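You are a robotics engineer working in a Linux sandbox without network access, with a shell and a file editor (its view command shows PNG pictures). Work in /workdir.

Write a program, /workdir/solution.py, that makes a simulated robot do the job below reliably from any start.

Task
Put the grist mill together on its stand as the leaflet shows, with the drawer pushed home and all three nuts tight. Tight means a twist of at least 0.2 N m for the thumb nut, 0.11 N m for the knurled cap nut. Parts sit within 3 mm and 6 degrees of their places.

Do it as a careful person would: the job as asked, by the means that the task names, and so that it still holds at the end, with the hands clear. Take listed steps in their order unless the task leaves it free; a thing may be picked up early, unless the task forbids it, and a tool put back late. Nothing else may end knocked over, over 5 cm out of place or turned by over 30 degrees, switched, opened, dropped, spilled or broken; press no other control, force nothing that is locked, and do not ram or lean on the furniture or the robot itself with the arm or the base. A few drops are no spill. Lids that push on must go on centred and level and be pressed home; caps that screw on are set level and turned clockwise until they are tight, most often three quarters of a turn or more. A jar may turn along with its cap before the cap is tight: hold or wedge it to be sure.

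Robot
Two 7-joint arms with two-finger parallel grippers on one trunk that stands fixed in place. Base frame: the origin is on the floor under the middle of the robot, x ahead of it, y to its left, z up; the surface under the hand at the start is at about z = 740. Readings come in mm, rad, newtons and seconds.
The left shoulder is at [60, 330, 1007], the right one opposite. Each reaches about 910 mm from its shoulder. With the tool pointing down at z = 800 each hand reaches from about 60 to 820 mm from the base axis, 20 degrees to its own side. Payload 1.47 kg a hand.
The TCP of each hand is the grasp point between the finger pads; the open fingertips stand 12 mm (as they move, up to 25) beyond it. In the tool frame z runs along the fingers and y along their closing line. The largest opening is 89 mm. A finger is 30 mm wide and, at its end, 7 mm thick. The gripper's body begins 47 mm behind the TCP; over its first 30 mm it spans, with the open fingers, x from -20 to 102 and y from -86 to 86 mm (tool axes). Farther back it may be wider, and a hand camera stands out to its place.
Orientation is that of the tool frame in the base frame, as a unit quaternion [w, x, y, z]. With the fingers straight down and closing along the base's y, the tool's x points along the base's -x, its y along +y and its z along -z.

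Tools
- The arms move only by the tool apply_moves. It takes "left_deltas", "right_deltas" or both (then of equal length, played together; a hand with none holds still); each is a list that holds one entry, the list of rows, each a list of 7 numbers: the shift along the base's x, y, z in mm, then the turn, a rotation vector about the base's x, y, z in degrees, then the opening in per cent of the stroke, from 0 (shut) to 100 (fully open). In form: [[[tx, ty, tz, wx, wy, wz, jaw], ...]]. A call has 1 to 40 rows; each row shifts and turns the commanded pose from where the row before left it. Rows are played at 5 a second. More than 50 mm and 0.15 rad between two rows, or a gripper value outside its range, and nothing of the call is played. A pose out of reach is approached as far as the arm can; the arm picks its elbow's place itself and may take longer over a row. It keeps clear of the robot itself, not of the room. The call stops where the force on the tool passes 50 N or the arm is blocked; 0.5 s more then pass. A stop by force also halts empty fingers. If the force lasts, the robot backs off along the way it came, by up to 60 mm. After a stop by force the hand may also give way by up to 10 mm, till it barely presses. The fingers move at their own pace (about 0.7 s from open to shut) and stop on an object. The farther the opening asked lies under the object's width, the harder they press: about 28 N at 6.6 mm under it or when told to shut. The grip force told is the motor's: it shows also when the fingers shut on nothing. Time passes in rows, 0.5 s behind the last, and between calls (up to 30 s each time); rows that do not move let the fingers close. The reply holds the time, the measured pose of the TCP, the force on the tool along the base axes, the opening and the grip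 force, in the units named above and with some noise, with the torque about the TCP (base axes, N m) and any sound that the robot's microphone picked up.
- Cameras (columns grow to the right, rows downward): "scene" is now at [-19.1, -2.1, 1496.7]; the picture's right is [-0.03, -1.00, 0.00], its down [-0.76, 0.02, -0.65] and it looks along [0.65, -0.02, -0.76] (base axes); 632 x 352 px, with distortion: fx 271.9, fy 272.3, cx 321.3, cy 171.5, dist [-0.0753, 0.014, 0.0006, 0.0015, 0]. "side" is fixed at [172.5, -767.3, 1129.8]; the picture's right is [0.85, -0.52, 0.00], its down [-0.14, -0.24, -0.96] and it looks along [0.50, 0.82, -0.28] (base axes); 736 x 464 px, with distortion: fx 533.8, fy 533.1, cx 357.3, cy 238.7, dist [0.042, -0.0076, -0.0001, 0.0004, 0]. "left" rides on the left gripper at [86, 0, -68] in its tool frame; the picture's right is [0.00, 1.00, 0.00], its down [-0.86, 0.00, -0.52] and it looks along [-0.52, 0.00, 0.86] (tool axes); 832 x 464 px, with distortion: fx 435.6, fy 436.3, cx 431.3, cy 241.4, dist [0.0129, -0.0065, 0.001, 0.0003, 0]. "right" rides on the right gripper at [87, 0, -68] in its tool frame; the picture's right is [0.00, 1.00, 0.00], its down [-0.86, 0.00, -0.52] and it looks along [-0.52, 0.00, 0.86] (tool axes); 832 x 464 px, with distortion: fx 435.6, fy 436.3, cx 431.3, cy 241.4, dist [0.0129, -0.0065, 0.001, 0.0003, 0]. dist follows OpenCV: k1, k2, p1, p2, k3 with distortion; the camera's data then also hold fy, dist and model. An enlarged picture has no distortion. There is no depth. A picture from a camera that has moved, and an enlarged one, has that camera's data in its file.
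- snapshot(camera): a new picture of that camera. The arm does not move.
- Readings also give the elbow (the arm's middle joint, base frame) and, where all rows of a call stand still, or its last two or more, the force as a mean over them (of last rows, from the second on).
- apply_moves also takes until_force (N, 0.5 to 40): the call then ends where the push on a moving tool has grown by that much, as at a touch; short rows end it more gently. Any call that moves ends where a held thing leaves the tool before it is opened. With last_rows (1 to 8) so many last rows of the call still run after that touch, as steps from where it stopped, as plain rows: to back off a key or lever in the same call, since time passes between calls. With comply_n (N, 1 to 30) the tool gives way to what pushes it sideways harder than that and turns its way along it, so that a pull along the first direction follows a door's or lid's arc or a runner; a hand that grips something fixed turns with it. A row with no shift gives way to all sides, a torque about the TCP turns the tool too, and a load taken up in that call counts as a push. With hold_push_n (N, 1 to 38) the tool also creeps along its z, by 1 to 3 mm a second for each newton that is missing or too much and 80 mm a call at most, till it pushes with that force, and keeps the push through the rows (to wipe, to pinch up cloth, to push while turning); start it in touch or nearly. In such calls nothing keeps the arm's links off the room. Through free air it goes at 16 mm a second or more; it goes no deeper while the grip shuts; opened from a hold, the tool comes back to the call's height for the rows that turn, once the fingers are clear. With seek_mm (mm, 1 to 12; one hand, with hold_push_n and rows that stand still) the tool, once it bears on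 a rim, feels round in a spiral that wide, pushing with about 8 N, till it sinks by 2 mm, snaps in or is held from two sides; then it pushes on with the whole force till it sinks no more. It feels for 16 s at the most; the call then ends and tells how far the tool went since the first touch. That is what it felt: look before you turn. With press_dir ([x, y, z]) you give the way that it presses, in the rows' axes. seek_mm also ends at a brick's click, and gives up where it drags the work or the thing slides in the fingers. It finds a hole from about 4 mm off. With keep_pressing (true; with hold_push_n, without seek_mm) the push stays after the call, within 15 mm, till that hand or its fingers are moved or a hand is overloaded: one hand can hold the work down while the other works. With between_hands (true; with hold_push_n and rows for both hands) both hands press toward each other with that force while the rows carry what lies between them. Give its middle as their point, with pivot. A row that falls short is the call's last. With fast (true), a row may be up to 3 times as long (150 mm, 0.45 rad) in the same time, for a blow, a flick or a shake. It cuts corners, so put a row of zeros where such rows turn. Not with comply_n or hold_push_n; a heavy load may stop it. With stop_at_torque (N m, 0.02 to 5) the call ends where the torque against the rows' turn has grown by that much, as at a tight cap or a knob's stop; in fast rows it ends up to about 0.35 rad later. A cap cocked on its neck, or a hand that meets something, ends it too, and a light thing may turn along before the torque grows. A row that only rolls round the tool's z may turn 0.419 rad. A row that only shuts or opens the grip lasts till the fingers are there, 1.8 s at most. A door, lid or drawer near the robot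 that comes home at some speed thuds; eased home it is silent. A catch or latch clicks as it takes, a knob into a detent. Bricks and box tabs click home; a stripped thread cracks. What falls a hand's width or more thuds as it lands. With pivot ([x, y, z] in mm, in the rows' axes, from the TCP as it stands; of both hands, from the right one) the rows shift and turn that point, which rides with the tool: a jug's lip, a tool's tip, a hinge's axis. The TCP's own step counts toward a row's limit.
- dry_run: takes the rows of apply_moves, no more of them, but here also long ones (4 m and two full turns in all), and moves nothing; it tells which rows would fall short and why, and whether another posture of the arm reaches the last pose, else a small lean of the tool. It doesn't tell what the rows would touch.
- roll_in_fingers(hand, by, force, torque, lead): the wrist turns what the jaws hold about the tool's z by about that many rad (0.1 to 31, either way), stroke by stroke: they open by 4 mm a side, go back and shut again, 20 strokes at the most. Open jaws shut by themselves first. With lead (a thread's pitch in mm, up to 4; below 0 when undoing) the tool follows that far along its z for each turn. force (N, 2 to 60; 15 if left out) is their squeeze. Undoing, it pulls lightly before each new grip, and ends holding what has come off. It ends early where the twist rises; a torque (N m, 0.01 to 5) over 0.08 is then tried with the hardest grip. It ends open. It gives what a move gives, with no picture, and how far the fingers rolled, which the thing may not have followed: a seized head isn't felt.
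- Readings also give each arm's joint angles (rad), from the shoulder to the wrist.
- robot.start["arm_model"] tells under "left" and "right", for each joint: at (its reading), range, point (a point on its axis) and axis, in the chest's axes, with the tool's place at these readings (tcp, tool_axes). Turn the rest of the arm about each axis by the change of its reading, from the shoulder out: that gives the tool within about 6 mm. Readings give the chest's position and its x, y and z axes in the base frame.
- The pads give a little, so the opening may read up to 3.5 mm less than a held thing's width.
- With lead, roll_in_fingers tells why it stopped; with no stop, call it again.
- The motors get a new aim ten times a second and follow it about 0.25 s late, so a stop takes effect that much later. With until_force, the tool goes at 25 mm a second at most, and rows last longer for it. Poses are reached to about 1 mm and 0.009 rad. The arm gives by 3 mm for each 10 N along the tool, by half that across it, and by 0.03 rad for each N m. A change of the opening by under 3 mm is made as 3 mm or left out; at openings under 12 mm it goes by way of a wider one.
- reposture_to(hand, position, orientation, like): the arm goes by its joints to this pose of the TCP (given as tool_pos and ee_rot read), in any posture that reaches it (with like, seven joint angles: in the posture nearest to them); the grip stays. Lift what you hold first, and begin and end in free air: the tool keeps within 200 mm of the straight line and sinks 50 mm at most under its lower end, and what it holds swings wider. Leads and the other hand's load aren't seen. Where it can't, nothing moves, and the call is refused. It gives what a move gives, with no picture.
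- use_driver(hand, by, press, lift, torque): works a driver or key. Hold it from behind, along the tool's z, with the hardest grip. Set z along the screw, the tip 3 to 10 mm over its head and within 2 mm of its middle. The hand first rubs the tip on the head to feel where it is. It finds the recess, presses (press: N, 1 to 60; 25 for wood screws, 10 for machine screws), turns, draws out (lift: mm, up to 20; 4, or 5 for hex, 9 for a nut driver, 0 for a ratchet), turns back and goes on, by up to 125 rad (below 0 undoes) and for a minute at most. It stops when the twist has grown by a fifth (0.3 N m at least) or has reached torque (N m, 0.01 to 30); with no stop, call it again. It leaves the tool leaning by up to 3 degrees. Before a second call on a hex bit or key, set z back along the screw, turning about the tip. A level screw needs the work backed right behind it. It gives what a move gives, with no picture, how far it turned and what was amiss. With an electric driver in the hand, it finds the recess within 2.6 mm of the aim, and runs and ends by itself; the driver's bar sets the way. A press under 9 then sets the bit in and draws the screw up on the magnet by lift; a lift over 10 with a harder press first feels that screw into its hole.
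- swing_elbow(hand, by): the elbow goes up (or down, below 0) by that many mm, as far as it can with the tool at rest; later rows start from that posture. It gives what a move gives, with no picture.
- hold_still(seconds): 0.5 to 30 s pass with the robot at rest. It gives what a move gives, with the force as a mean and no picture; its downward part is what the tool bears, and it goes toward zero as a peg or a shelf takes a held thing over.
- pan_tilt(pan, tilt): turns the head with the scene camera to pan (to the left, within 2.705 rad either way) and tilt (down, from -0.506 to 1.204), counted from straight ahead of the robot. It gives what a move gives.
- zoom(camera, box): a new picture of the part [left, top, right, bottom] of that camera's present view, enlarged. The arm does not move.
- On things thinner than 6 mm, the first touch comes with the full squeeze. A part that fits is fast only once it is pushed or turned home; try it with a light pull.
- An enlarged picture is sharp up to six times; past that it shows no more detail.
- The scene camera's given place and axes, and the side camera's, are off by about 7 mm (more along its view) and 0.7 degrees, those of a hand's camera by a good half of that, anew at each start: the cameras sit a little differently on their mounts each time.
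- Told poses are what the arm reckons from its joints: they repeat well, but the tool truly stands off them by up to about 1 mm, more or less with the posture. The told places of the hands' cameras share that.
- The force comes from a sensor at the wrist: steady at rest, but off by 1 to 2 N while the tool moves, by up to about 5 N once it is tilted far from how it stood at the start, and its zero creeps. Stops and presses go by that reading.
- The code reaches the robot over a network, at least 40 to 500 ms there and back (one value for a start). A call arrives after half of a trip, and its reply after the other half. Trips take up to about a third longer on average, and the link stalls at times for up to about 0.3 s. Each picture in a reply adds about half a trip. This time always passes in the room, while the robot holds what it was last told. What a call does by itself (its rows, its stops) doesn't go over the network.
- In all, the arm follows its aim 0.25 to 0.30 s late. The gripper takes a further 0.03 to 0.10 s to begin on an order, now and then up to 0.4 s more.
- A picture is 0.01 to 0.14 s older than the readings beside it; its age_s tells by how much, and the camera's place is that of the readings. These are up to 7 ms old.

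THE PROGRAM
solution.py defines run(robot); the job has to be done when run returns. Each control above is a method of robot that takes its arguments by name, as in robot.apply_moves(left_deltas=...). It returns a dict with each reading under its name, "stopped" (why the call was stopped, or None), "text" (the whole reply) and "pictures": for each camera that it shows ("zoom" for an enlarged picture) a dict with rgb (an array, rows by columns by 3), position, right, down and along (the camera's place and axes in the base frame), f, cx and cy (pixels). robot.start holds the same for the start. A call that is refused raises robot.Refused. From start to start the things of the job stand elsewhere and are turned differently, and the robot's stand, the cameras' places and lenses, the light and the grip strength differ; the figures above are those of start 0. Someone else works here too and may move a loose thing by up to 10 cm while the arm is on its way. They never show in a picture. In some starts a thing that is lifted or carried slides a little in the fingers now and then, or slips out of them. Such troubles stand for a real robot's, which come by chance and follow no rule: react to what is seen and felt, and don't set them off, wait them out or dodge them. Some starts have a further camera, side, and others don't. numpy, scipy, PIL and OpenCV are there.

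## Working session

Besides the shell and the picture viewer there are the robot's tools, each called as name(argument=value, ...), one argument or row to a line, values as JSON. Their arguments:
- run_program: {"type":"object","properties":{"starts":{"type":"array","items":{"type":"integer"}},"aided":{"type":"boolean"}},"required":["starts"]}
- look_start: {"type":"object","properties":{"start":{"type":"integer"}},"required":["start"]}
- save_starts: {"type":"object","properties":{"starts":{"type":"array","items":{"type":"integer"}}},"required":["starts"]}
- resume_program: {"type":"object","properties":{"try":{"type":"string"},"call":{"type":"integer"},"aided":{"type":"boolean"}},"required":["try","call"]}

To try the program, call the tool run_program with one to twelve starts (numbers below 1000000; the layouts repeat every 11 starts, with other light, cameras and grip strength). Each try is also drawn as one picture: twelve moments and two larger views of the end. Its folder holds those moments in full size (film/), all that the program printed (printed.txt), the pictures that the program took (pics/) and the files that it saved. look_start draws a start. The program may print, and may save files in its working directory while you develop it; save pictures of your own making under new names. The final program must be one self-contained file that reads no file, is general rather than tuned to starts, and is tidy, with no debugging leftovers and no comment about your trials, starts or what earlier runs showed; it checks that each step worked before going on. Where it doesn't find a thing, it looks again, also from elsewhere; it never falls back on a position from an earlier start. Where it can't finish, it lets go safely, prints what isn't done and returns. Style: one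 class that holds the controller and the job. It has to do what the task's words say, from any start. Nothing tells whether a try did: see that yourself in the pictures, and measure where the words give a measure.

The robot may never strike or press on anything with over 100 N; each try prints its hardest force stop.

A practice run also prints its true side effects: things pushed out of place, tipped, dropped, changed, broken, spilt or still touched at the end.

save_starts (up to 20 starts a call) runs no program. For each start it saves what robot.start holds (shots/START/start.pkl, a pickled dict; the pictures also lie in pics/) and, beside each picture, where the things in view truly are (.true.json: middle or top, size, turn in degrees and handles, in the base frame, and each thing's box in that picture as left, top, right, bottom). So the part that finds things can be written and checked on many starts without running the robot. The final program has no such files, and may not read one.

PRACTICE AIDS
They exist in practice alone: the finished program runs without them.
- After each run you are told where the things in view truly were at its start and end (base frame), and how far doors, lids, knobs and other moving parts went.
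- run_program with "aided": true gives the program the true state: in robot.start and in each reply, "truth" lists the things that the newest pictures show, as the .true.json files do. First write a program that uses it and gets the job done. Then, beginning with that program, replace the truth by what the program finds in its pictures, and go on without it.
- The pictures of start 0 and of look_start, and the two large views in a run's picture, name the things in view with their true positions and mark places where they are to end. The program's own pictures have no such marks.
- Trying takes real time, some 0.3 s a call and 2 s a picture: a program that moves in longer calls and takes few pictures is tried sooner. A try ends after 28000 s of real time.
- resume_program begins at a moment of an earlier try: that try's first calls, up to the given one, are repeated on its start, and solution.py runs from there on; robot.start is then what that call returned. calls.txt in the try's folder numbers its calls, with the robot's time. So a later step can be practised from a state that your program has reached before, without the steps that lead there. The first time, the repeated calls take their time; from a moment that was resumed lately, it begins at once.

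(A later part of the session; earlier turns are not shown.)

View /workdir/v/scenes.png

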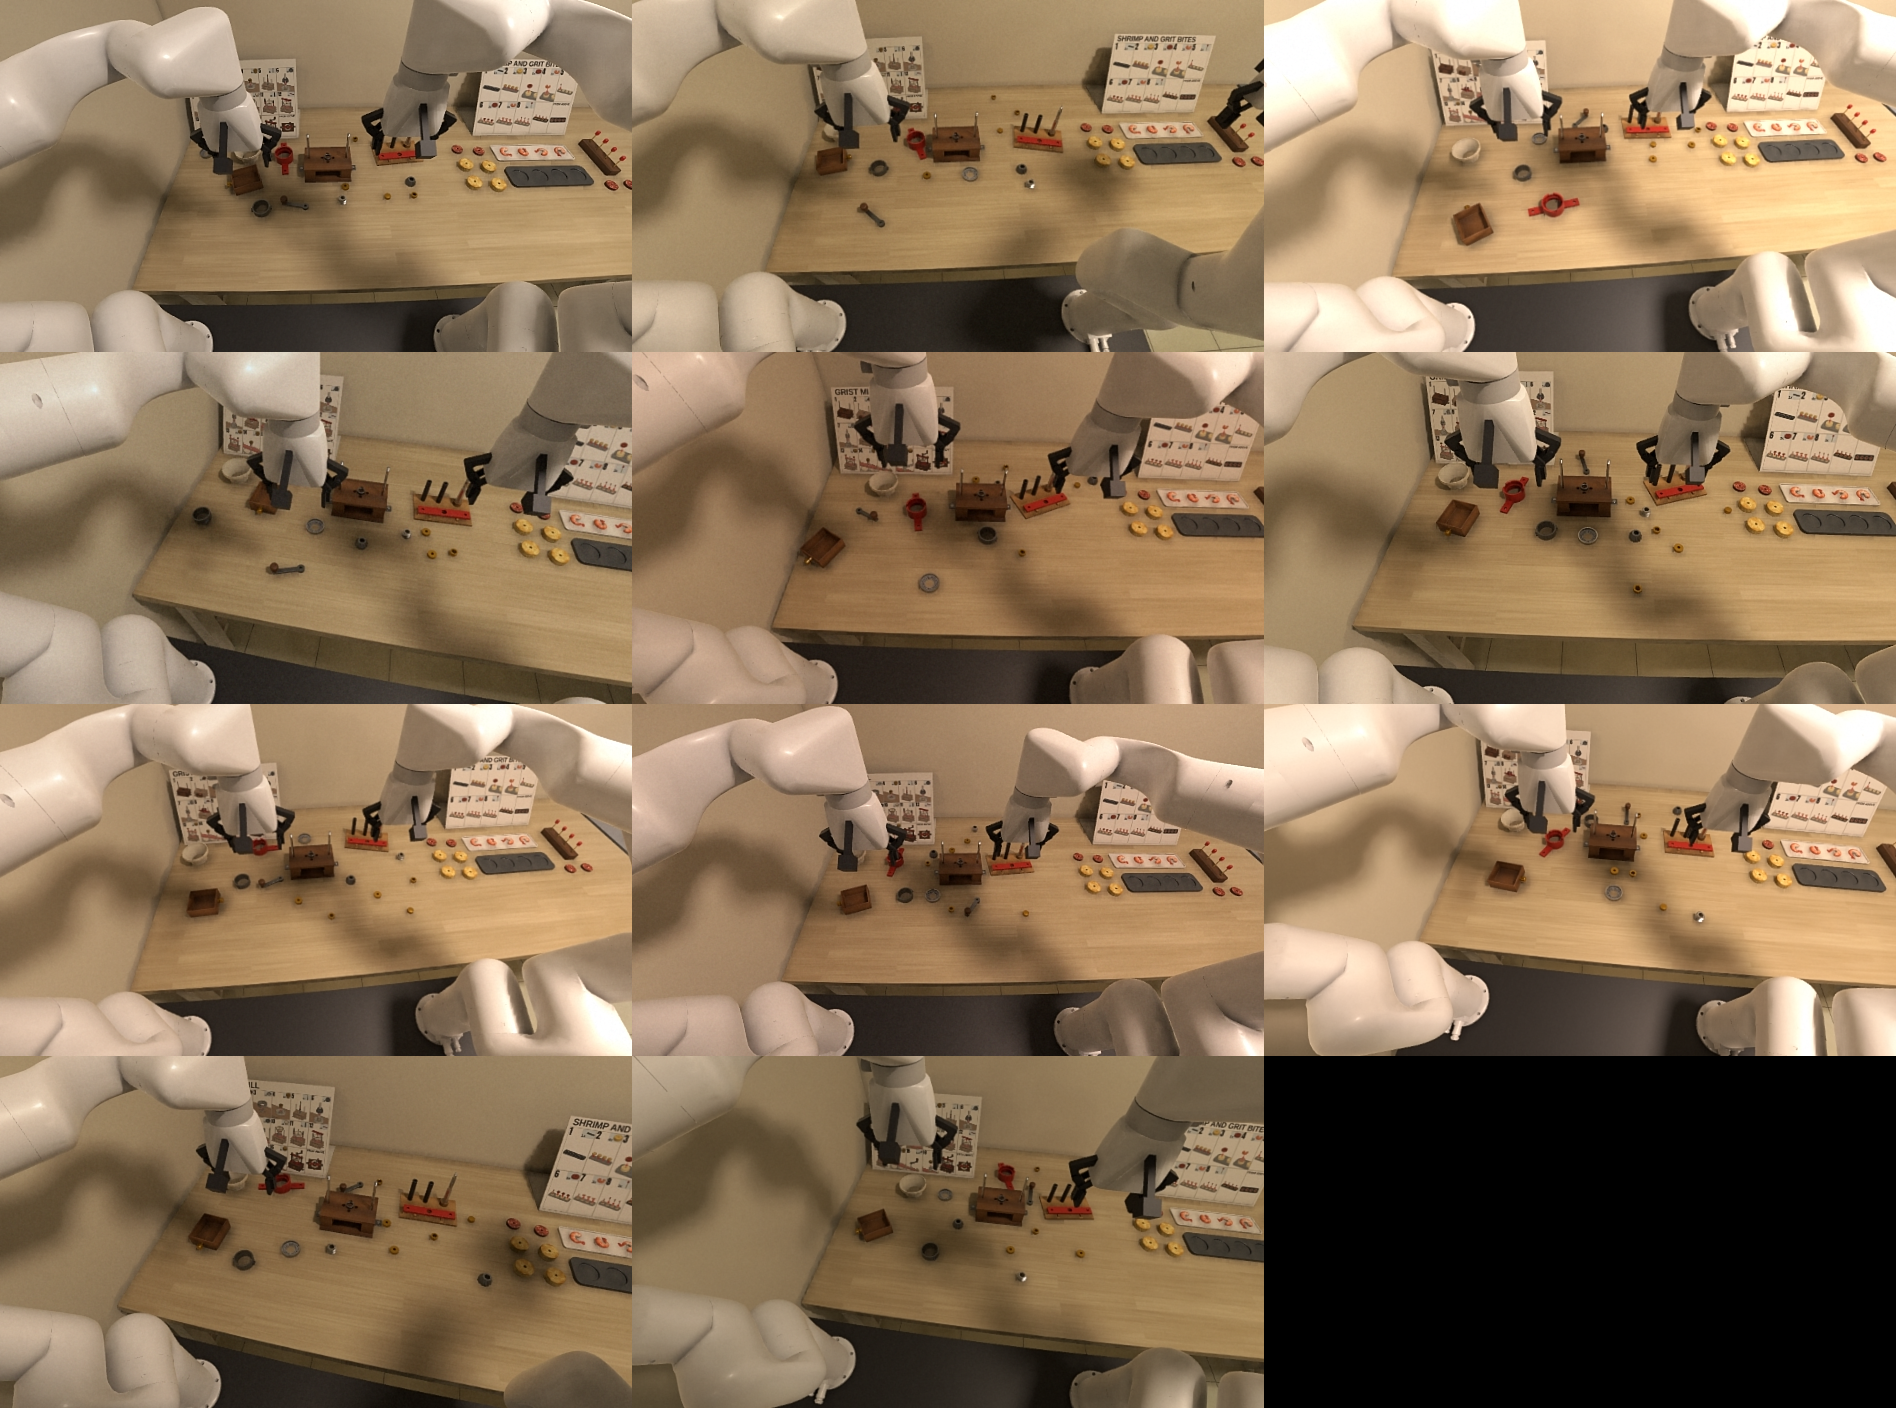

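```bash
mkdir -p /workdir/dev; cd /workdir; cat > dev/base.py <<'EOF'
import numpy as np, cv2, pickle, math
from scipy.spatial.transform import Rotation as Rot

def q2R(q): return Rot.from_quat([q[1],q[2],q[3],q[0]]).as_matrix()
def R2q(R):
    x,y,z,w=Rot.from_matrix(R).as_quat(); return [float(w),float(x),float(y),float(z)]
DOWN=np.diag([-1.,1,-1])
def Rz(d): return Rot.from_euler('z',d,degrees=True).as_matrix()
def Ry(d): return Rot.from_euler('y',d,degrees=True).as_matrix()
def Rx(d): return Rot.from_euler('x',d,degrees=True).as_matrix()

class B:
    def __init__(s,robot):
        s.r=robot; s.last=robot.start; s.jaw={'left':100,'right':100}; s.n=0
    def pose(s,h): return np.array(s.last[h+'_tool_pos'],float), q2R(s.last[h+'_ee_rot'])
    def rows(s,h,p,R,jaw,step=45,ang=8):
        p0,R0=s.pose(h)
        d=np.array(p)-p0; w=Rot.from_matrix(R@R0.T).as_rotvec(degrees=True)
        n=max(1,int(math.ceil(np.linalg.norm(d)/step)),int(math.ceil(np.linalg.norm(w)/ang)))
        return [[*map(float,d/n),*map(float,w/n),float(jaw)] for i in range(n)]
    def go(s,h,p,R=None,jaw=None,step=45,ang=8,**kw):
        if R is None: R=s.pose(h)[1]
        if jaw is not None: s.jaw[h]=jaw
        rows=s.rows(h,p,R,s.jaw[h],step,ang)
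        for i in range(0,len(rows),40):
            s.last=s.r.apply_moves(**{h+'_deltas':[rows[i:i+40]]},**kw)
            if s.last['stopped']: break
        pp,RR=s.pose(h)
        print('go',h,np.round(p,1),'->',pp,'err',np.round(pp-p,1),'rot',round(np.degrees(Rot.from_matrix(RR@R.T).magnitude()),2),s.last['stopped'],list(s.last['pictures'].keys()) if s.last.get('pictures') else None, s.last['time_s'])
        return s.last
    def save(s,name,pic):
        pickle.dump(pic,open(name+'.pkl','wb'))
    def snap(s,cam,name):
        r=s.r.snapshot(camera=cam); s.save(name,r['pictures'][cam]); return r['pictures'][cam]
    def zoom(s,cam,box,name):
        r=s.r.zoom(camera=cam,box=box); s.save(name,r['pictures']['zoom']); return r['pictures']['zoom']
EOF
cat dev/base.py > solution.py; cat >> solution.py <<'EOF'
def run(robot):
    b=B(robot)
    print([a for a in dir(robot) if not a.startswith('_')])
    r=robot.zoom(camera='side',box=[300,120,470,290]); print(r['text']); print(r.keys()); print({k:(v if k!='rgb' else v.shape) for k,v in r['pictures']['zoom'].items()})
    r=b.go('left',[600,300,1000],Ry(-30)@DOWN); print(r['text'])
    b.snap('left','leaf')
    for i,box in enumerate([[216,0,616,232],[216,116,616,348],[216,232,616,464]]):
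        b.zoom('left',box,'leafz%d'%i)
EOF
```

```text
(no output)
```

run_program(
  starts=[0],
  aided=true,
)

```text
start 0: the program ran to its end; ended at 6 s after 6 calls; force stops 0; side effects: none; picture: runs/002_start0/film.png
truly, at the start (base frame, mm): grits drawer middle [565.0, 263.0, 760.0], turned -160.0 degrees; sieve ring middle [719.0, 437.0, 745.0], turned 85.0 degrees; brass bush middle [494.0, -316.0, 748.0], turned -40.0 degrees; brass bush middle [771.0, -146.0, 748.0], turned 152.0 degrees; mill spindle middle [731.0, -345.0, 816.0], turned -84.0 degrees; cone burr middle [553.0, -319.0, 751.0], turned 148.0 degrees; feed worm middle [481.0, -74.0, 752.0], turned 128.0 degrees; burr housing middle [681.0, 130.0, 758.0], turned 6.0 degrees; ring burr middle [455.0, 190.0, 751.0], turned 8.0 degrees; enamel hopper middle [693.0, 264.0, 763.0], turned 86.0 degrees; spacer sleeve middle [720.0, -236.0, 790.0], turned -84.0 degrees; spacer sleeve middle [725.0, -286.0, 790.0], turned -84.0 degrees; bridge bar middle [671.0, -301.0, 760.0], turned -84.0 degrees; mill crank middle [469.0, 83.0, 759.0], turned 79.0 degrees; thumb nut middle [537.0, -88.0, 746.0], turned -12.0 degrees; thumb nut middle [879.0, -284.0, 746.0], turned 175.0 degrees
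truly, at the end (base frame, mm): grits drawer middle [565.0, 263.0, 760.0], turned -160.0 degrees; sieve ring middle [719.0, 437.0, 745.0], turned 85.0 degrees; brass bush middle [494.0, -316.0, 748.0], turned -40.0 degrees; brass bush middle [771.0, -146.0, 748.0], turned 152.0 degrees; mill spindle middle [731.0, -345.0, 816.0], turned -84.0 degrees; cone burr middle [553.0, -319.0, 751.0], turned 148.0 degrees; feed worm middle [481.0, -74.0, 752.0], turned 128.0 degrees; burr housing middle [681.0, 130.0, 758.0], turned 6.0 degrees; ring burr middle [455.0, 190.0, 751.0], turned 8.0 degrees; enamel hopper middle [693.0, 264.0, 763.0], turned 86.0 degrees; spacer sleeve middle [720.0, -236.0, 790.0], turned -84.0 degrees; spacer sleeve middle [725.0, -286.0, 790.0], turned -84.0 degrees; bridge bar middle [671.0, -301.0, 760.0], turned -84.0 degrees; mill crank middle [469.0, 83.0, 759.0], turned 79.0 degrees; thumb nut middle [537.0, -88.0, 746.0], turned -12.0 degrees; thumb nut middle [879.0, -284.0, 746.0], turned 175.0 degrees
['Refused', 'start']
2.71 times; it has an f, cx and cy of its own
dict_keys(['stopped', 'text', '2.71 times; it has an f, cx and cy of its own', 'truth', 'pictures'])
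{'position': array([ 172.5, -767.3, 1129.8]), 'right': array([ 0.8521, -0.5234,  0.    ]), 'down': array([-0.1448, -0.2358, -0.961 ]), 'along': array([ 0.5029,  0.8189, -0.2767]), 'f': 1447.9, 'cx': 293.1, 'cy': 321.4, 'age_s': 0.093, 'rgb': (461, 736, 3)}
go left [ 600  300 1000] -> [600.3 300.2 999.3] err [ 0.3  0.2 -0.7] rot 0.43 None None 3.0
time_s: 3.0
left_tool_pos: [600.3, 300.2, 999.3]
left_ee_rot: [0.256, -0.001, 0.967, -0.002]
left_ft_force: [-0.2, -0.1, 0.1]
left_moment: [0.03, -0.02, 0.04]
left_gripper_width: 89.0
left_grip_force: 0.1
left_joint angles: [0.881, -0.131, -0.81, 2.25, -0.255, 0.475, -2.894]
left_elbow: [87.9, 356.1, 1302.0]
right_tool_pos: [356.9, -161.2, 1118.6]
right_ee_rot: [0.001, 0.0, 1.0, 0.001]
right_ft_force: [0.1, -0.1, 0.1]
right_moment: [0.01, 0.01, 0.0]
right_gripper_width: 89.0
right_grip_force: 0.1
right_joint angles: [1.134, -0.51, -0.442, 2.028, -0.209, 1.58, -2.4]
right_elbow: [37.0, -431.2, 1285.9]
left joints allow a turn about the tool's z of: [0.698, -5.934]
chest position: [0.2, 0.2, 1007.0]
chest axes: [[1.0, 0.0, -0.0001], [0.0, 1.0, 0.0], [0.0001, 0.0, 1.0]]
head pan, tilt: [-0.024, 0.862]
```

```bash
cd /workdir; ls -R runs/002_start0; cat runs/002_start0/calls.txt
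```

```text
runs/002_start0:
calls.txt
film
film.png
leaf.pkl
leafz0.pkl
leafz1.pkl
leafz2.pkl
pics
printed.txt
solution.py

runs/002_start0/film:
00_0s.png
01_0s.png
02_0s.png
03_5s.png
04_5s.png
05_5s.png
06_5s.png
07_5s.png
08_5s.png
09_6s.png
10_6s.png
11_6s.png

runs/002_start0/pics:
000_left.json
000_left.png
000_right.json
000_right.png
000_scene.json
000_scene.png
000_side.json
000_side.png
001_zoom.json
001_zoom.png
003_left.json
003_left.png
004_zoom.json
004_zoom.png
005_zoom.json
005_zoom.png
007_zoom.json
007_zoom.png
1 0.4 s zoom
2 3.0 s apply_moves
3 3.7 s snapshot
4 4.4 s zoom
5 5.2 s zoom
6 5.9 s zoom
```

View /workdir/runs/002_start0/pics/003_left.png

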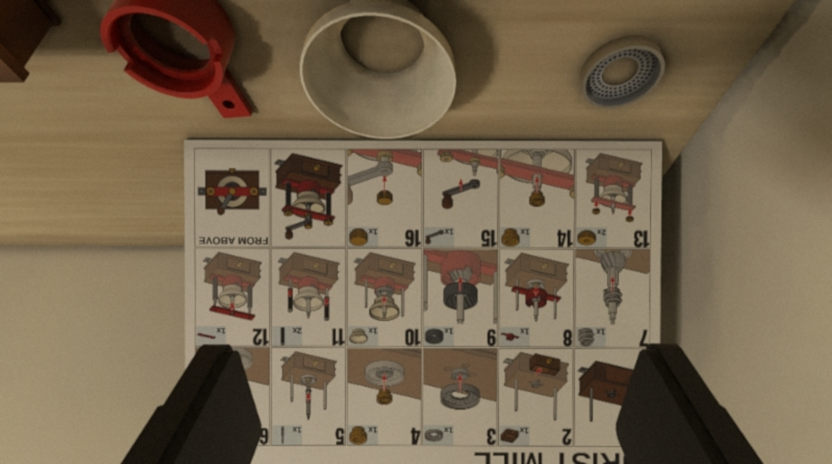

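View /workdir/runs/002_start0/pics/001_zoom.png

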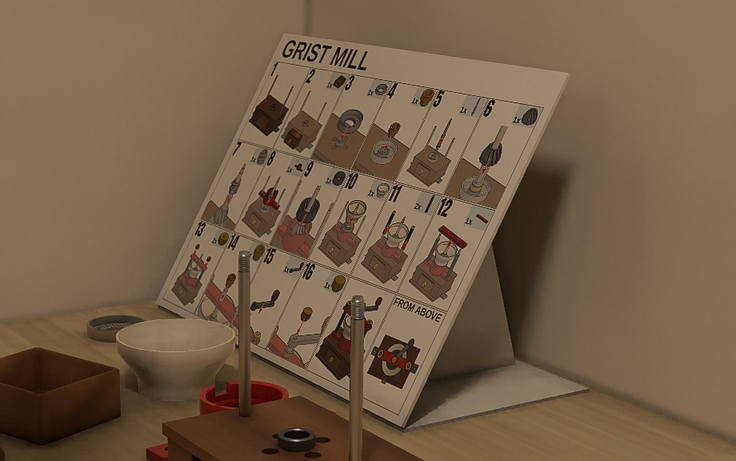

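View /workdir/runs/002_start0/film.png

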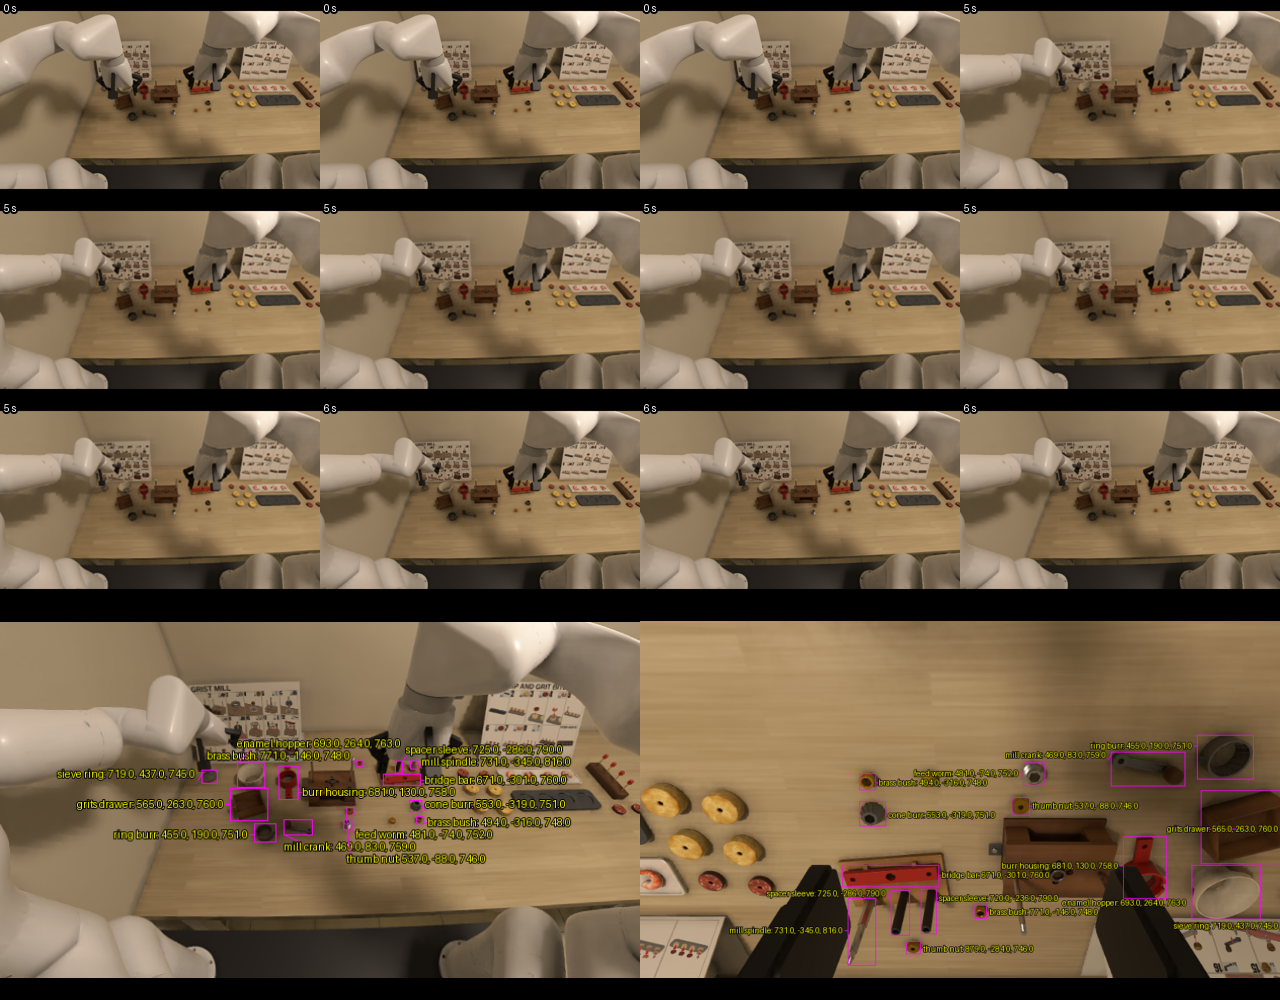

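```bash
cd /workdir; cat dev/base.py > solution.py; cat >> solution.py <<'EOF'
def run(robot):
    b=B(robot)
    r=b.go('left',[600,300,1000],Ry(-30)@DOWN)
    for j,(y0,y1) in enumerate([(145,250),(245,350)]):
        for i,(x0,x1) in enumerate([(190,350),(345,502),(497,655)]):
            b.zoom('left',[x0,y0,x1,y1],'leaf_%d_%d'%(j,i))
    r=b.go('left',[600,300,1075],Ry(-30)@DOWN)
    b.snap('left','leaf2')
    r=b.go('left',[620,300,1040],Ry(-42)@DOWN)
    b.snap('left','leaf3')
    for i,(x0,x1) in enumerate([(170,345),(335,510),(500,675)]):
        b.zoom('left',[x0,180,x1,310],'leaf_2_%d'%(i))
EOF
```

```text
(no output)
```

run_program(
  starts=[0],
)

```text
start 0: the program ran to its end; ended at 14 s after 14 calls; force stops 0; side effects: none; picture: runs/003_start0/film.png
truly, at the start (base frame, mm): grits drawer middle [565.0, 263.0, 760.0], turned -160.0 degrees; sieve ring middle [719.0, 437.0, 745.0], turned 85.0 degrees; brass bush middle [494.0, -316.0, 748.0], turned -40.0 degrees; brass bush middle [771.0, -146.0, 748.0], turned 152.0 degrees; mill spindle middle [731.0, -345.0, 816.0], turned -84.0 degrees; cone burr middle [553.0, -319.0, 751.0], turned 148.0 degrees; feed worm middle [481.0, -74.0, 752.0], turned 128.0 degrees; burr housing middle [681.0, 130.0, 758.0], turned 6.0 degrees; ring burr middle [455.0, 190.0, 751.0], turned 8.0 degrees; enamel hopper middle [693.0, 264.0, 763.0], turned 86.0 degrees; spacer sleeve middle [720.0, -236.0, 790.0], turned -84.0 degrees; spacer sleeve middle [725.0, -286.0, 790.0], turned -84.0 degrees; bridge bar middle [671.0, -301.0, 760.0], turned -84.0 degrees; mill crank middle [469.0, 83.0, 759.0], turned 79.0 degrees; thumb nut middle [537.0, -88.0, 746.0], turned -12.0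 degrees; thumb nut middle [879.0, -284.0, 746.0], turned 175.0 degrees
truly, at the end (base frame, mm): grits drawer middle [565.0, 263.0, 760.0], turned -160.0 degrees; sieve ring middle [719.0, 437.0, 745.0], turned 85.0 degrees; brass bush middle [494.0, -316.0, 748.0], turned -40.0 degrees; brass bush middle [771.0, -146.0, 748.0], turned 152.0 degrees; mill spindle middle [731.0, -345.0, 816.0], turned -84.0 degrees; cone burr middle [553.0, -319.0, 751.0], turned 148.0 degrees; feed worm middle [481.0, -74.0, 752.0], turned 128.0 degrees; burr housing middle [681.0, 130.0, 758.0], turned 6.0 degrees; ring burr middle [455.0, 190.0, 751.0], turned 8.0 degrees; enamel hopper middle [693.0, 264.0, 763.0], turned 86.0 degrees; spacer sleeve middle [720.0, -236.0, 790.0], turned -84.0 degrees; spacer sleeve middle [725.0, -286.0, 790.0], turned -84.0 degrees; bridge bar middle [671.0, -301.0, 760.0], turned -84.0 degrees; mill crank middle [469.0, 83.0, 759.0], turned 79.0 degrees; thumb nut middle [537.0, -88.0, 746.0], turned -12.0 degrees; thumb nut middle [879.0, -284.0, 746.0], turned 175.0 degrees
go left [ 600  300 1000] -> [599.8 299.8 999.5] err [-0.2 -0.2 -0.5] rot 0.36 None None 2.3
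go left [ 600  300 1075] -> [ 599.7  299.8 1075.4] err [-0.3 -0.2  0.4] rot 0.27 None None 8.4
go left [ 620  300 1040] -> [ 620.   300.5 1039.5] err [ 0.   0.5 -0.5] rot 0.32 None None 10.6
```

```bash
cd /workdir; python3 -c "
import pickle,numpy as np
from PIL import Image
R='runs/003_start0/'
for j in range(3):
    ims=[np.rot90(pickle.load(open(R+'leaf_%d_%d.pkl'%(j,i),'rb'))['rgb'],2) for i in (2,1,0)]
    h=min(i.shape[0] for i in ims)
    im=np.hstack([i[:h] for i in ims]).astype(float)
    im=np.clip(im*1.7,0,255).astype(np.uint8)
    Image.fromarray(im).save('v/leaf%d.png'%j); print(im.shape)
"
```

```text
(461, 2496, 3)
(461, 2496, 3)
(461, 2496, 3)
```

View /workdir/v/leaf2.png

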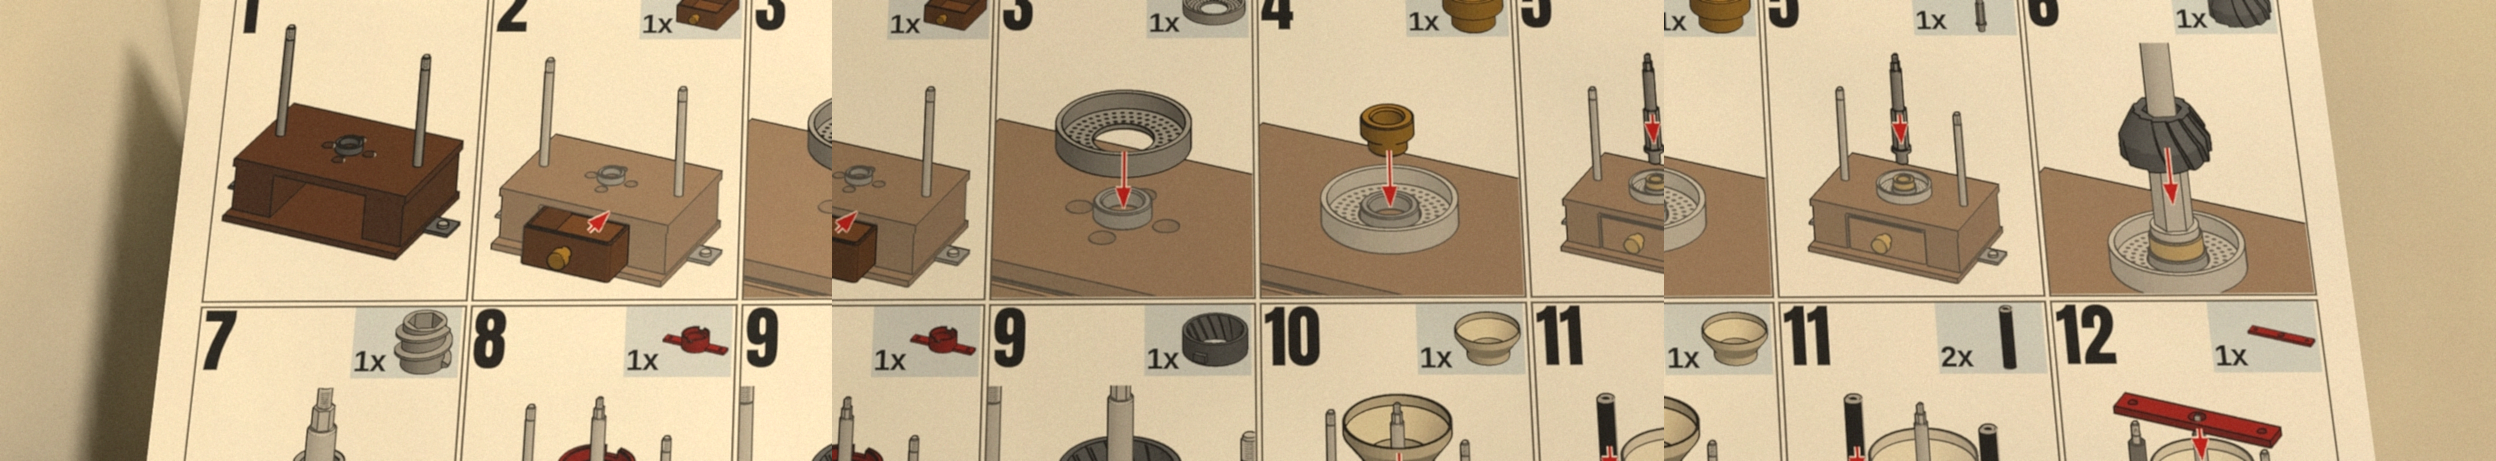

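View /workdir/v/leaf1.png

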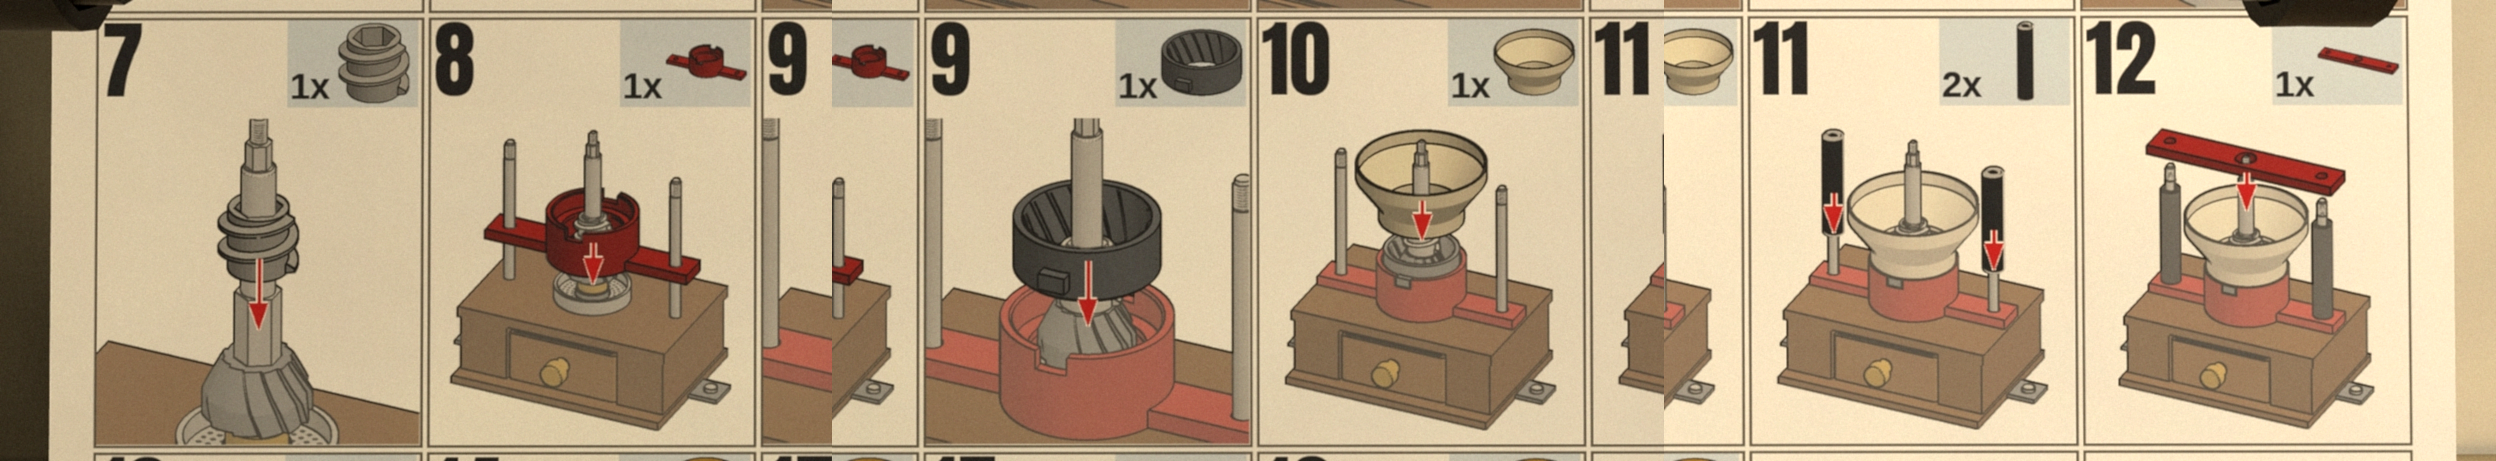

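View /workdir/v/leaf0.png

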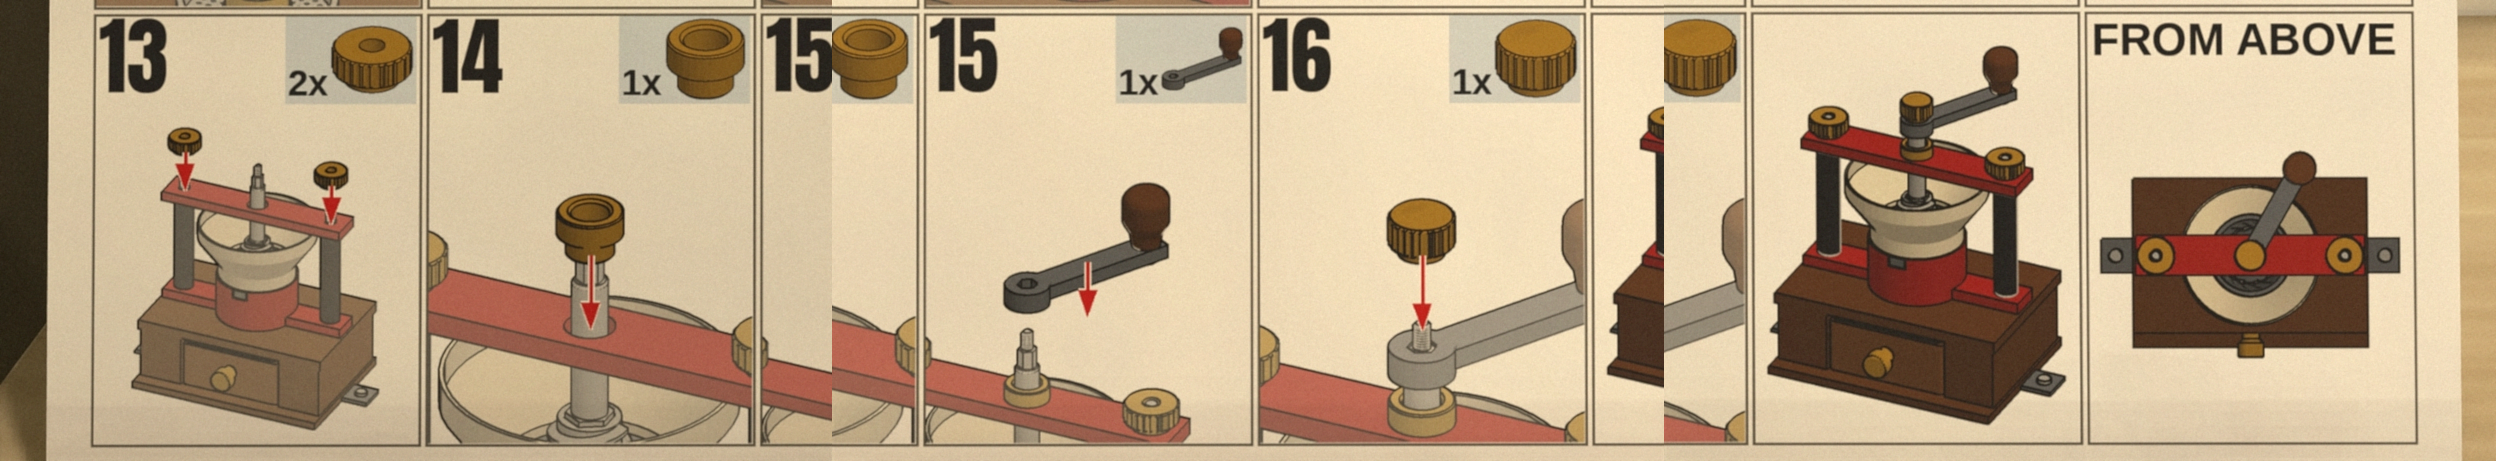

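```bash
cd /workdir; cat >> dev/base.py <<'EOF'

CAM_P=np.array([86.5,0,-67.5]); CAM_TILT=31.25
def proj(pic,P):
    d=np.array(P,float)-pic['position']
    z=d@pic['along']
    return np.stack([pic['cx']+pic['f']*(d@pic['right'])/z, pic['cy']+pic.get('fy',pic['f'])*(d@pic['down'])/z],-1)
def view_pose(target,dist,zen,az):
    R=Rz(az)@Ry(CAM_TILT-zen)@DOWN
    along=R@np.array([-math.sin(math.radians(CAM_TILT)),0,math.cos(math.radians(CAM_TILT))])
    return np.array(target,float)-dist*along-R@CAM_P, R
def close(b,h,target,dist,zen,az,half,name,safe=1000):
    p,R=view_pose(target,dist,zen,az)
    p0,R0=b.pose(h)
    if p0[2]<safe-5: b.go(h,[p0[0],p0[1],safe])
    b.go(h,[p[0],p[1],max(safe,p[2])],R); 
    if p[2]<safe: b.go(h,p,R)
    pp,RR=b.pose(h); c=pp+RR@CAM_P
    a=math.radians(CAM_TILT)
    st=b.r.start['pictures'][h]
    pic=dict(position=c,right=RR@[0,1,0],down=RR@[-math.cos(a),0,-math.sin(a)],along=RR@[-math.sin(a),0,math.cos(a)],f=st['f'],cx=st['cx'],cy=st['cy'])
    u,v=proj(pic,target); r=max(39,half*st['f']/np.linalg.norm(c-target))
    H,W=st['rgb'].shape[:2]
    rep=b.r.zoom(camera=h,box=[int(max(0,u-r*W/H)),int(max(0,v-r)),int(min(W,u+r*W/H)),int(min(H,v+r))])
    z=rep['pictures']['zoom']; z['tool']=(pp,RR); z['truth']=rep.get('truth'); z['target']=target
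    b.save(name,z)
EOF
cat dev/base.py > solution.py; cat >> solution.py <<'EOF'
def run(robot):
    b=B(robot)
    L=[('ring',[455,190,751],42),('crank',[469,83,755],52),('drawer',[565,263,760],80),('housing',[681,130,758],90),('hopper',[693,264,763],60),('sieve',[719,437,745],35)]
    for n,t,hf in L:
        close(b,'left',t,240,0 if t[0]<600 else 10,0 if n!='housing' else 0,hf,n+'_top')
        close(b,'left',t,260,62 if n not in('hopper','housing') else 55,0 if n!='housing' else -30,hf*0.7,n+'_side')
    b.go('left',[400,300,1050],DOWN)
    Rr=[('worm',[481,-74,752],20),('nut',[537,-88,746],20),('cap',[488,-228,747],30),('bush',[494,-316,748],20),('cone',[553,-319,751],25),('bar',[671,-301,760],55)]
    for n,t,hf in Rr:
        close(b,'right',t,220,0,0,hf,n+'_top')
        close(b,'right',t,260,68,0,hf,n+'_side')
    close(b,'right',[731,-345,816],300,65,0,75,'spindle_side')
    close(b,'right',[731,-345,860],300,65,0,25,'spindle_side2')
    close(b,'right',[731,-345,775],300,55,0,25,'spindle_side3')
    close(b,'right',[725,-286,832],240,20,0,30,'sleeve_top')
    close(b,'right',[630,-20,830],350,70,0,100,'stand_front')
    close(b,'right',[630,-20,800],300,15,0,80,'stand_top')
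EOF
```

```text
(no output)
```

run_program(
  starts=[0],
  aided=true,
)

```text
start 0: the program ran to its end; ended at 199 s after 116 calls; force stops 1, the hardest at 50 N; side effects: none; picture: runs/004_start0/film.png
truly, at the start (base frame, mm): grits drawer middle [565.0, 263.0, 760.0], turned -160.0 degrees; sieve ring middle [719.0, 437.0, 745.0], turned 85.0 degrees; brass bush middle [494.0, -316.0, 748.0], turned -40.0 degrees; brass bush middle [771.0, -146.0, 748.0], turned 152.0 degrees; mill spindle middle [731.0, -345.0, 816.0], turned -84.0 degrees; cone burr middle [553.0, -319.0, 751.0], turned 148.0 degrees; feed worm middle [481.0, -74.0, 752.0], turned 128.0 degrees; burr housing middle [681.0, 130.0, 758.0], turned 6.0 degrees; ring burr middle [455.0, 190.0, 751.0], turned 8.0 degrees; enamel hopper middle [693.0, 264.0, 763.0], turned 86.0 degrees; spacer sleeve middle [720.0, -236.0, 790.0], turned -84.0 degrees; spacer sleeve middle [725.0, -286.0, 790.0], turned -84.0 degrees; bridge bar middle [671.0, -301.0, 760.0], turned -84.0 degrees; mill crank middle [469.0, 83.0, 759.0], turned 79.0 degrees; thumb nut middle [537.0, -88.0, 746.0], turned -12.0 degrees; thumb nut middle [879.0, -284.0, 746.0], turned 175.0 degrees
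truly, at the end (base frame, mm): grits drawer middle [565.0, 263.0, 760.0], turned -160.0 degrees; sieve ring middle [719.0, 437.0, 745.0], turned 85.0 degrees; brass bush middle [494.0, -316.0, 748.0], turned -40.0 degrees; brass bush middle [771.0, -146.0, 748.0], turned 152.0 degrees; mill spindle middle [731.0, -345.0, 816.0], turned -84.0 degrees; cone burr middle [553.0, -319.0, 751.0], turned 148.0 degrees; feed worm middle [481.0, -74.0, 752.0], turned 128.0 degrees; burr housing middle [681.0, 130.0, 758.0], turned 6.0 degrees; ring burr middle [455.0, 190.0, 751.0], turned 8.0 degrees; enamel hopper middle [693.0, 264.0, 763.0], turned 86.0 degrees; spacer sleeve middle [720.0, -236.0, 790.0], turned -84.0 degrees; spacer sleeve middle [725.0, -286.0, 790.0], turned -84.0 degrees; bridge bar middle [671.0, -301.0, 760.0], turned -84.0 degrees; mill crank middle [469.0, 83.0, 759.0], turned 79.0 degrees; thumb nut middle [537.0, -88.0, 746.0], turned -12.0 degrees; thumb nut middle [879.0, -284.0, 746.0], turned 175.0 degrees
 None 147.0
go right [ 421.6 -319.  1000. ] -> [ 421.2 -319.1  999.4] err [-0.4 -0.1 -0.6] rot 0.36 None None 150.0
go right [ 421.6 -319.   846.1] -> [ 421.3 -319.8  846. ] err [-0.3 -0.8 -0.1] rot 0.18 None None 152.0
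go right [ 421.3 -319.8 1000. ] -> [ 421.4 -319.2 1000.6] err [0.1 0.6 0.6] rot 0.36 None None 154.7
go right [ 709.9 -301.  1000. ] -> [ 652.9 -304.7 1000.2] err [-57.   -3.7   0.2] rot 13.87 None None 157.8
go right [ 709.9 -301.   877.4] -> [ 654.2 -304.2  993.5] err [-55.7  -3.2 116.1] rot 12.95 None None 159.2
go right [ 654.2 -304.2 1000. ] -> [ 652.7 -304.4 1000.1] err [-1.5 -0.2  0.1] rot 0.27 None None 161.4
go right [ 539.6 -301.  1000. ] -> [ 538.7 -300.3 1000. ] err [-0.9  0.7  0. ] rot 0.4 None None 164.1
go right [ 539.6 -301.   855.1] -> [ 540.4 -301.8  855.4] err [ 0.8 -0.8  0.3] rot 0.43 None None 165.9
go right [ 540.4 -301.8 1000. ] -> [ 538.8 -301.3 1000.8] err [-1.6  0.5  0.8] rot 0.18 None None 168.8
go right [ 568.5 -345.  1000. ] -> [ 569.6 -345.7  999.9] err [ 1.1 -0.7 -0.1] rot 0.17 None None 170.2
go right [ 568.5 -345.   934.7] -> [ 568.1 -345.1  933.6] err [-0.4 -0.1 -1.1] rot 0.14 None None 171.7
go right [ 568.1 -345.1 1000. ] -> [ 568.2 -344.5 1000.8] err [0.1 0.6 0.8] rot 0.0 None None 174.0
go right [ 568.5 -345.  1000. ] -> [ 569.2 -345.4  999.7] err [ 0.7 -0.4 -0.3] rot 0.52 None None 175.2
go right [ 568.5 -345.   978.7] -> [ 568.4 -344.7  978.4] err [-0.1  0.3 -0.3] rot 0.14 None None 176.5
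go right [ 568.4 -344.7 1000. ] -> [ 567.7 -344.8 1000.8] err [-0.7 -0.1  0.8] rot 0.0 None None 178.5
go right [ 591.6 -345.  1000. ] -> [ 592.4 -345.4  999.5] err [ 0.8 -0.4 -0.5] rot 0.12 None None 180.0
go right [ 591.6 -345.   920.1] -> [ 590.9 -344.4  920.7] err [-0.7  0.6  0.6] rot 0.36 None None 181.5
go right [ 590.9 -344.4 1000. ] -> [ 591.3 -344.3  999.9] err [ 0.4  0.1 -0.1] rot 0.28 None None 183.8
go right [ 714.6 -286.  1000. ] -> [ 701.2 -291.9  999.1] err [-13.4  -5.9  -0.9] rot 3.8 None None 186.1
go right [ 714.6 -286.   974.4] -> [ 701.2 -292.2  998.7] err [-13.4  -6.2  24.3] rot 3.69 None None 187.4
go right [ 410.8  -20.  1000. ] -> [410.5 -21.3 998.9] err [-0.3 -1.3 -1.1] rot 0.26 None None 191.6
go right [410.8 -20.  951.2] -> [410.6 -19.5 951.1] err [-0.2  0.5 -0.1] rot 0.17 None None 193.2
go right [ 410.6  -19.5 1000. ] -> [ 410.7  -19.  1000.5] err [0.1 0.5 0.5] rot 0.11 None None 195.5
go right [ 616.5  -20.  1000.8] -> [602.2 -19.8 999.6] err [-14.3   0.2  -1.2] rot 4.09 None None 198.1
```

```bash
cd /workdir; grep -v "None None" runs/004_start0/printed.txt; awk '{print}' runs/004_start0/printed.txt | grep -E "rot [1-9]" | head -30; cat > dev/mont.py <<'EOF'
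import pickle,sys,numpy as np,cv2
from PIL import Image
def mont(files,out,cols=3,scale=1.0,gain=None,rot=True):
    ims=[]
    for f in files:
        im=pickle.load(open(f,'rb'))['rgb'] if f.endswith('pkl') else np.array(Image.open(f).convert('RGB'))
        if rot: im=np.rot90(im,2)
        im=im.astype(float)
        g=gain or 235/np.percentile(im,98)
        im=np.clip(im*g,0,255).astype(np.uint8)
        im=cv2.resize(im,(int(832*scale),int(464*scale)),interpolation=cv2.INTER_AREA).copy()
        cv2.putText(im,f.split('/')[-1][:-4],(4,14),0,0.5,(255,255,0),1)
        ims.append(im)
    while len(ims)%cols: ims.append(ims[0]*0)
    Image.fromarray(np.vstack([np.hstack(ims[i:i+cols]) for i in range(0,len(ims),cols)])).save(out)
if __name__=='__main__':
    d=sys.argv[1]; mont([d+'/'+n+('' if n.endswith('png') else '.pkl') for n in sys.argv[5:]],sys.argv[2],int(sys.argv[3]),float(sys.argv[4]))
EOF
python3 dev/mont.py runs/004_start0 v/a.png 3 0.75 ring_top ring_side crank_top crank_side drawer_top drawer_side housing_top housing_side hopper_top hopper_side sieve_top sieve_side
python3 dev/mont.py runs/004_start0 v/b.png 3 0.75 worm_top worm_side nut_top nut_side cap_top cap_side bush_top bush_side cone_top cone_side bar_top bar_side
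python3 dev/mont.py runs/004_start0 v/c.png 2 1 spindle_side spindle_side2 spindle_side3 sleeve_top stand_front stand_top
```

```text
go left [ 334.3  190.  1000. ] -> [366.3 188.1 999.1] err [32.  -1.9 -0.9] rot 12.71 stopped in row 8 (left hand): the arm was blocked (forearm on something outside); the commanded pose is now the measured one None 10.0
go left [334.3 190.  859.3] -> [364.7 188.3 989.8] err [ 30.4  -1.7 130.5] rot 12.02 stopped in row 2 (left hand): the arm was blocked (forearm on something outside); the commanded pose is now the measured one None 12.2
go left [ 598.3  437.  1000. ] -> [682.9 354.1 998.4] err [ 84.6 -82.9  -1.6] rot 35.6 stopped in row 2 (left hand): the arm was blocked; the commanded pose is now the measured one None 75.5
go left [598.3 437.  853.3] -> [681.9 353.7 994.7] err [ 83.6 -83.3 141.4] rot 34.72 stopped in row 2 (left hand): the arm was blocked (forearm on something outside); the commanded pose is now the measured one None 76.8
go left [ 400  300 1050] -> [676.6 347.5 993.3] err [276.6  47.5 -56.7] rot 5.76 stopped in row 2 (left hand): the arm was blocked; the commanded pose is now the measured one None 78.8
go right [575.9 -88.  863.4] -> [574.1 -88.2 869.8] err [-1.8 -0.2  6.4] rot 0.42 stopped in row 4 (right hand): the force on the tool passed its limit at 50 N (the readings are from after the stop); the commanded pose is now the measured one None 98.0
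go left [ 334.3  190.  1000. ] -> [366.3 188.1 999.1] err [32.  -1.9 -0.9] rot 12.71 stopped in row 8 (left hand): the arm was blocked (forearm on something outside); the commanded pose is now the measured one None 10.0
go left [334.3 190.  859.3] -> [364.7 188.3 989.8] err [ 30.4  -1.7 130.5] rot 12.02 stopped in row 2 (left hand): the arm was blocked (forearm on something outside); the commanded pose is now the measured one None 12.2
go left [ 695.5  130.  1000. ] -> [ 654.5  152.3 1000.1] err [-41.   22.3   0.1] rot 8.51 None None 48.7
go left [695.5 130.  900.1] -> [654.9 150.9 994.9] err [-40.6  20.9  94.8] rot 8.15 None None 49.9
go left [ 588.7  183.3 1000. ] -> [649.9 154.3 999.3] err [ 61.2 -29.   -0.7] rot 42.98 None None 53.5
go left [588.7 183.3 880.2] -> [ 649.8  154.4 1000.1] err [ 61.1 -28.9 119.9] rot 42.98 None None 54.8
go left [ 707.5  264.  1000. ] -> [662.6 181.5 998.3] err [-44.9 -82.5  -1.7] rot 8.79 None None 57.1
go left [707.5 264.  905.1] -> [664.6 188.5 991.2] err [-42.9 -75.5  86.1] rot 8.33 None None 58.4
go left [ 733.5  437.  1000. ] -> [692.8 389.2 999.2] err [-40.7 -47.8  -0.8] rot 12.42 None None 69.5
go left [733.5 437.  887.1] -> [693.5 390.5 993.7] err [-40.  -46.5 106.6] rot 11.97 None None 70.9
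go left [ 598.3  437.  1000. ] -> [682.9 354.1 998.4] err [ 84.6 -82.9  -1.6] rot 35.6 stopped in row 2 (left hand): the arm was blocked; the commanded pose is now the measured one None 75.5
go left [598.3 437.  853.3] -> [681.9 353.7 994.7] err [ 83.6 -83.3 141.4] rot 34.72 stopped in row 2 (left hand): the arm was blocked (forearm on something outside); the commanded pose is now the measured one None 76.8
go left [ 400  300 1050] -> [676.6 347.5 993.3] err [276.6  47.5 -56.7] rot 5.76 stopped in row 2 (left hand): the arm was blocked; the commanded pose is now the measured one None 78.8
go right [ 575.9  -88.  1000. ] -> [566.  -88.4 998.8] err [-9.9 -0.4 -1.2] rot 2.55 None None 95.8
go right [ 709.9 -301.  1000. ] -> [ 652.9 -304.7 1000.2] err [-57.   -3.7   0.2] rot 13.87 None None 157.8
go right [ 709.9 -301.   877.4] -> [ 654.2 -304.2  993.5] err [-55.7  -3.2 116.1] rot 12.95 None None 159.2
go right [ 714.6 -286.  1000. ] -> [ 701.2 -291.9  999.1] err [-13.4  -5.9  -0.9] rot 3.8 None None 186.1
go right [ 714.6 -286.   974.4] -> [ 701.2 -292.2  998.7] err [-13.4  -6.2  24.3] rot 3.69 None None 187.4
go right [ 616.5  -20.  1000.8] -> [602.2 -19.8 999.6] err [-14.3   0.2  -1.2] rot 4.09 None None 198.1
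```

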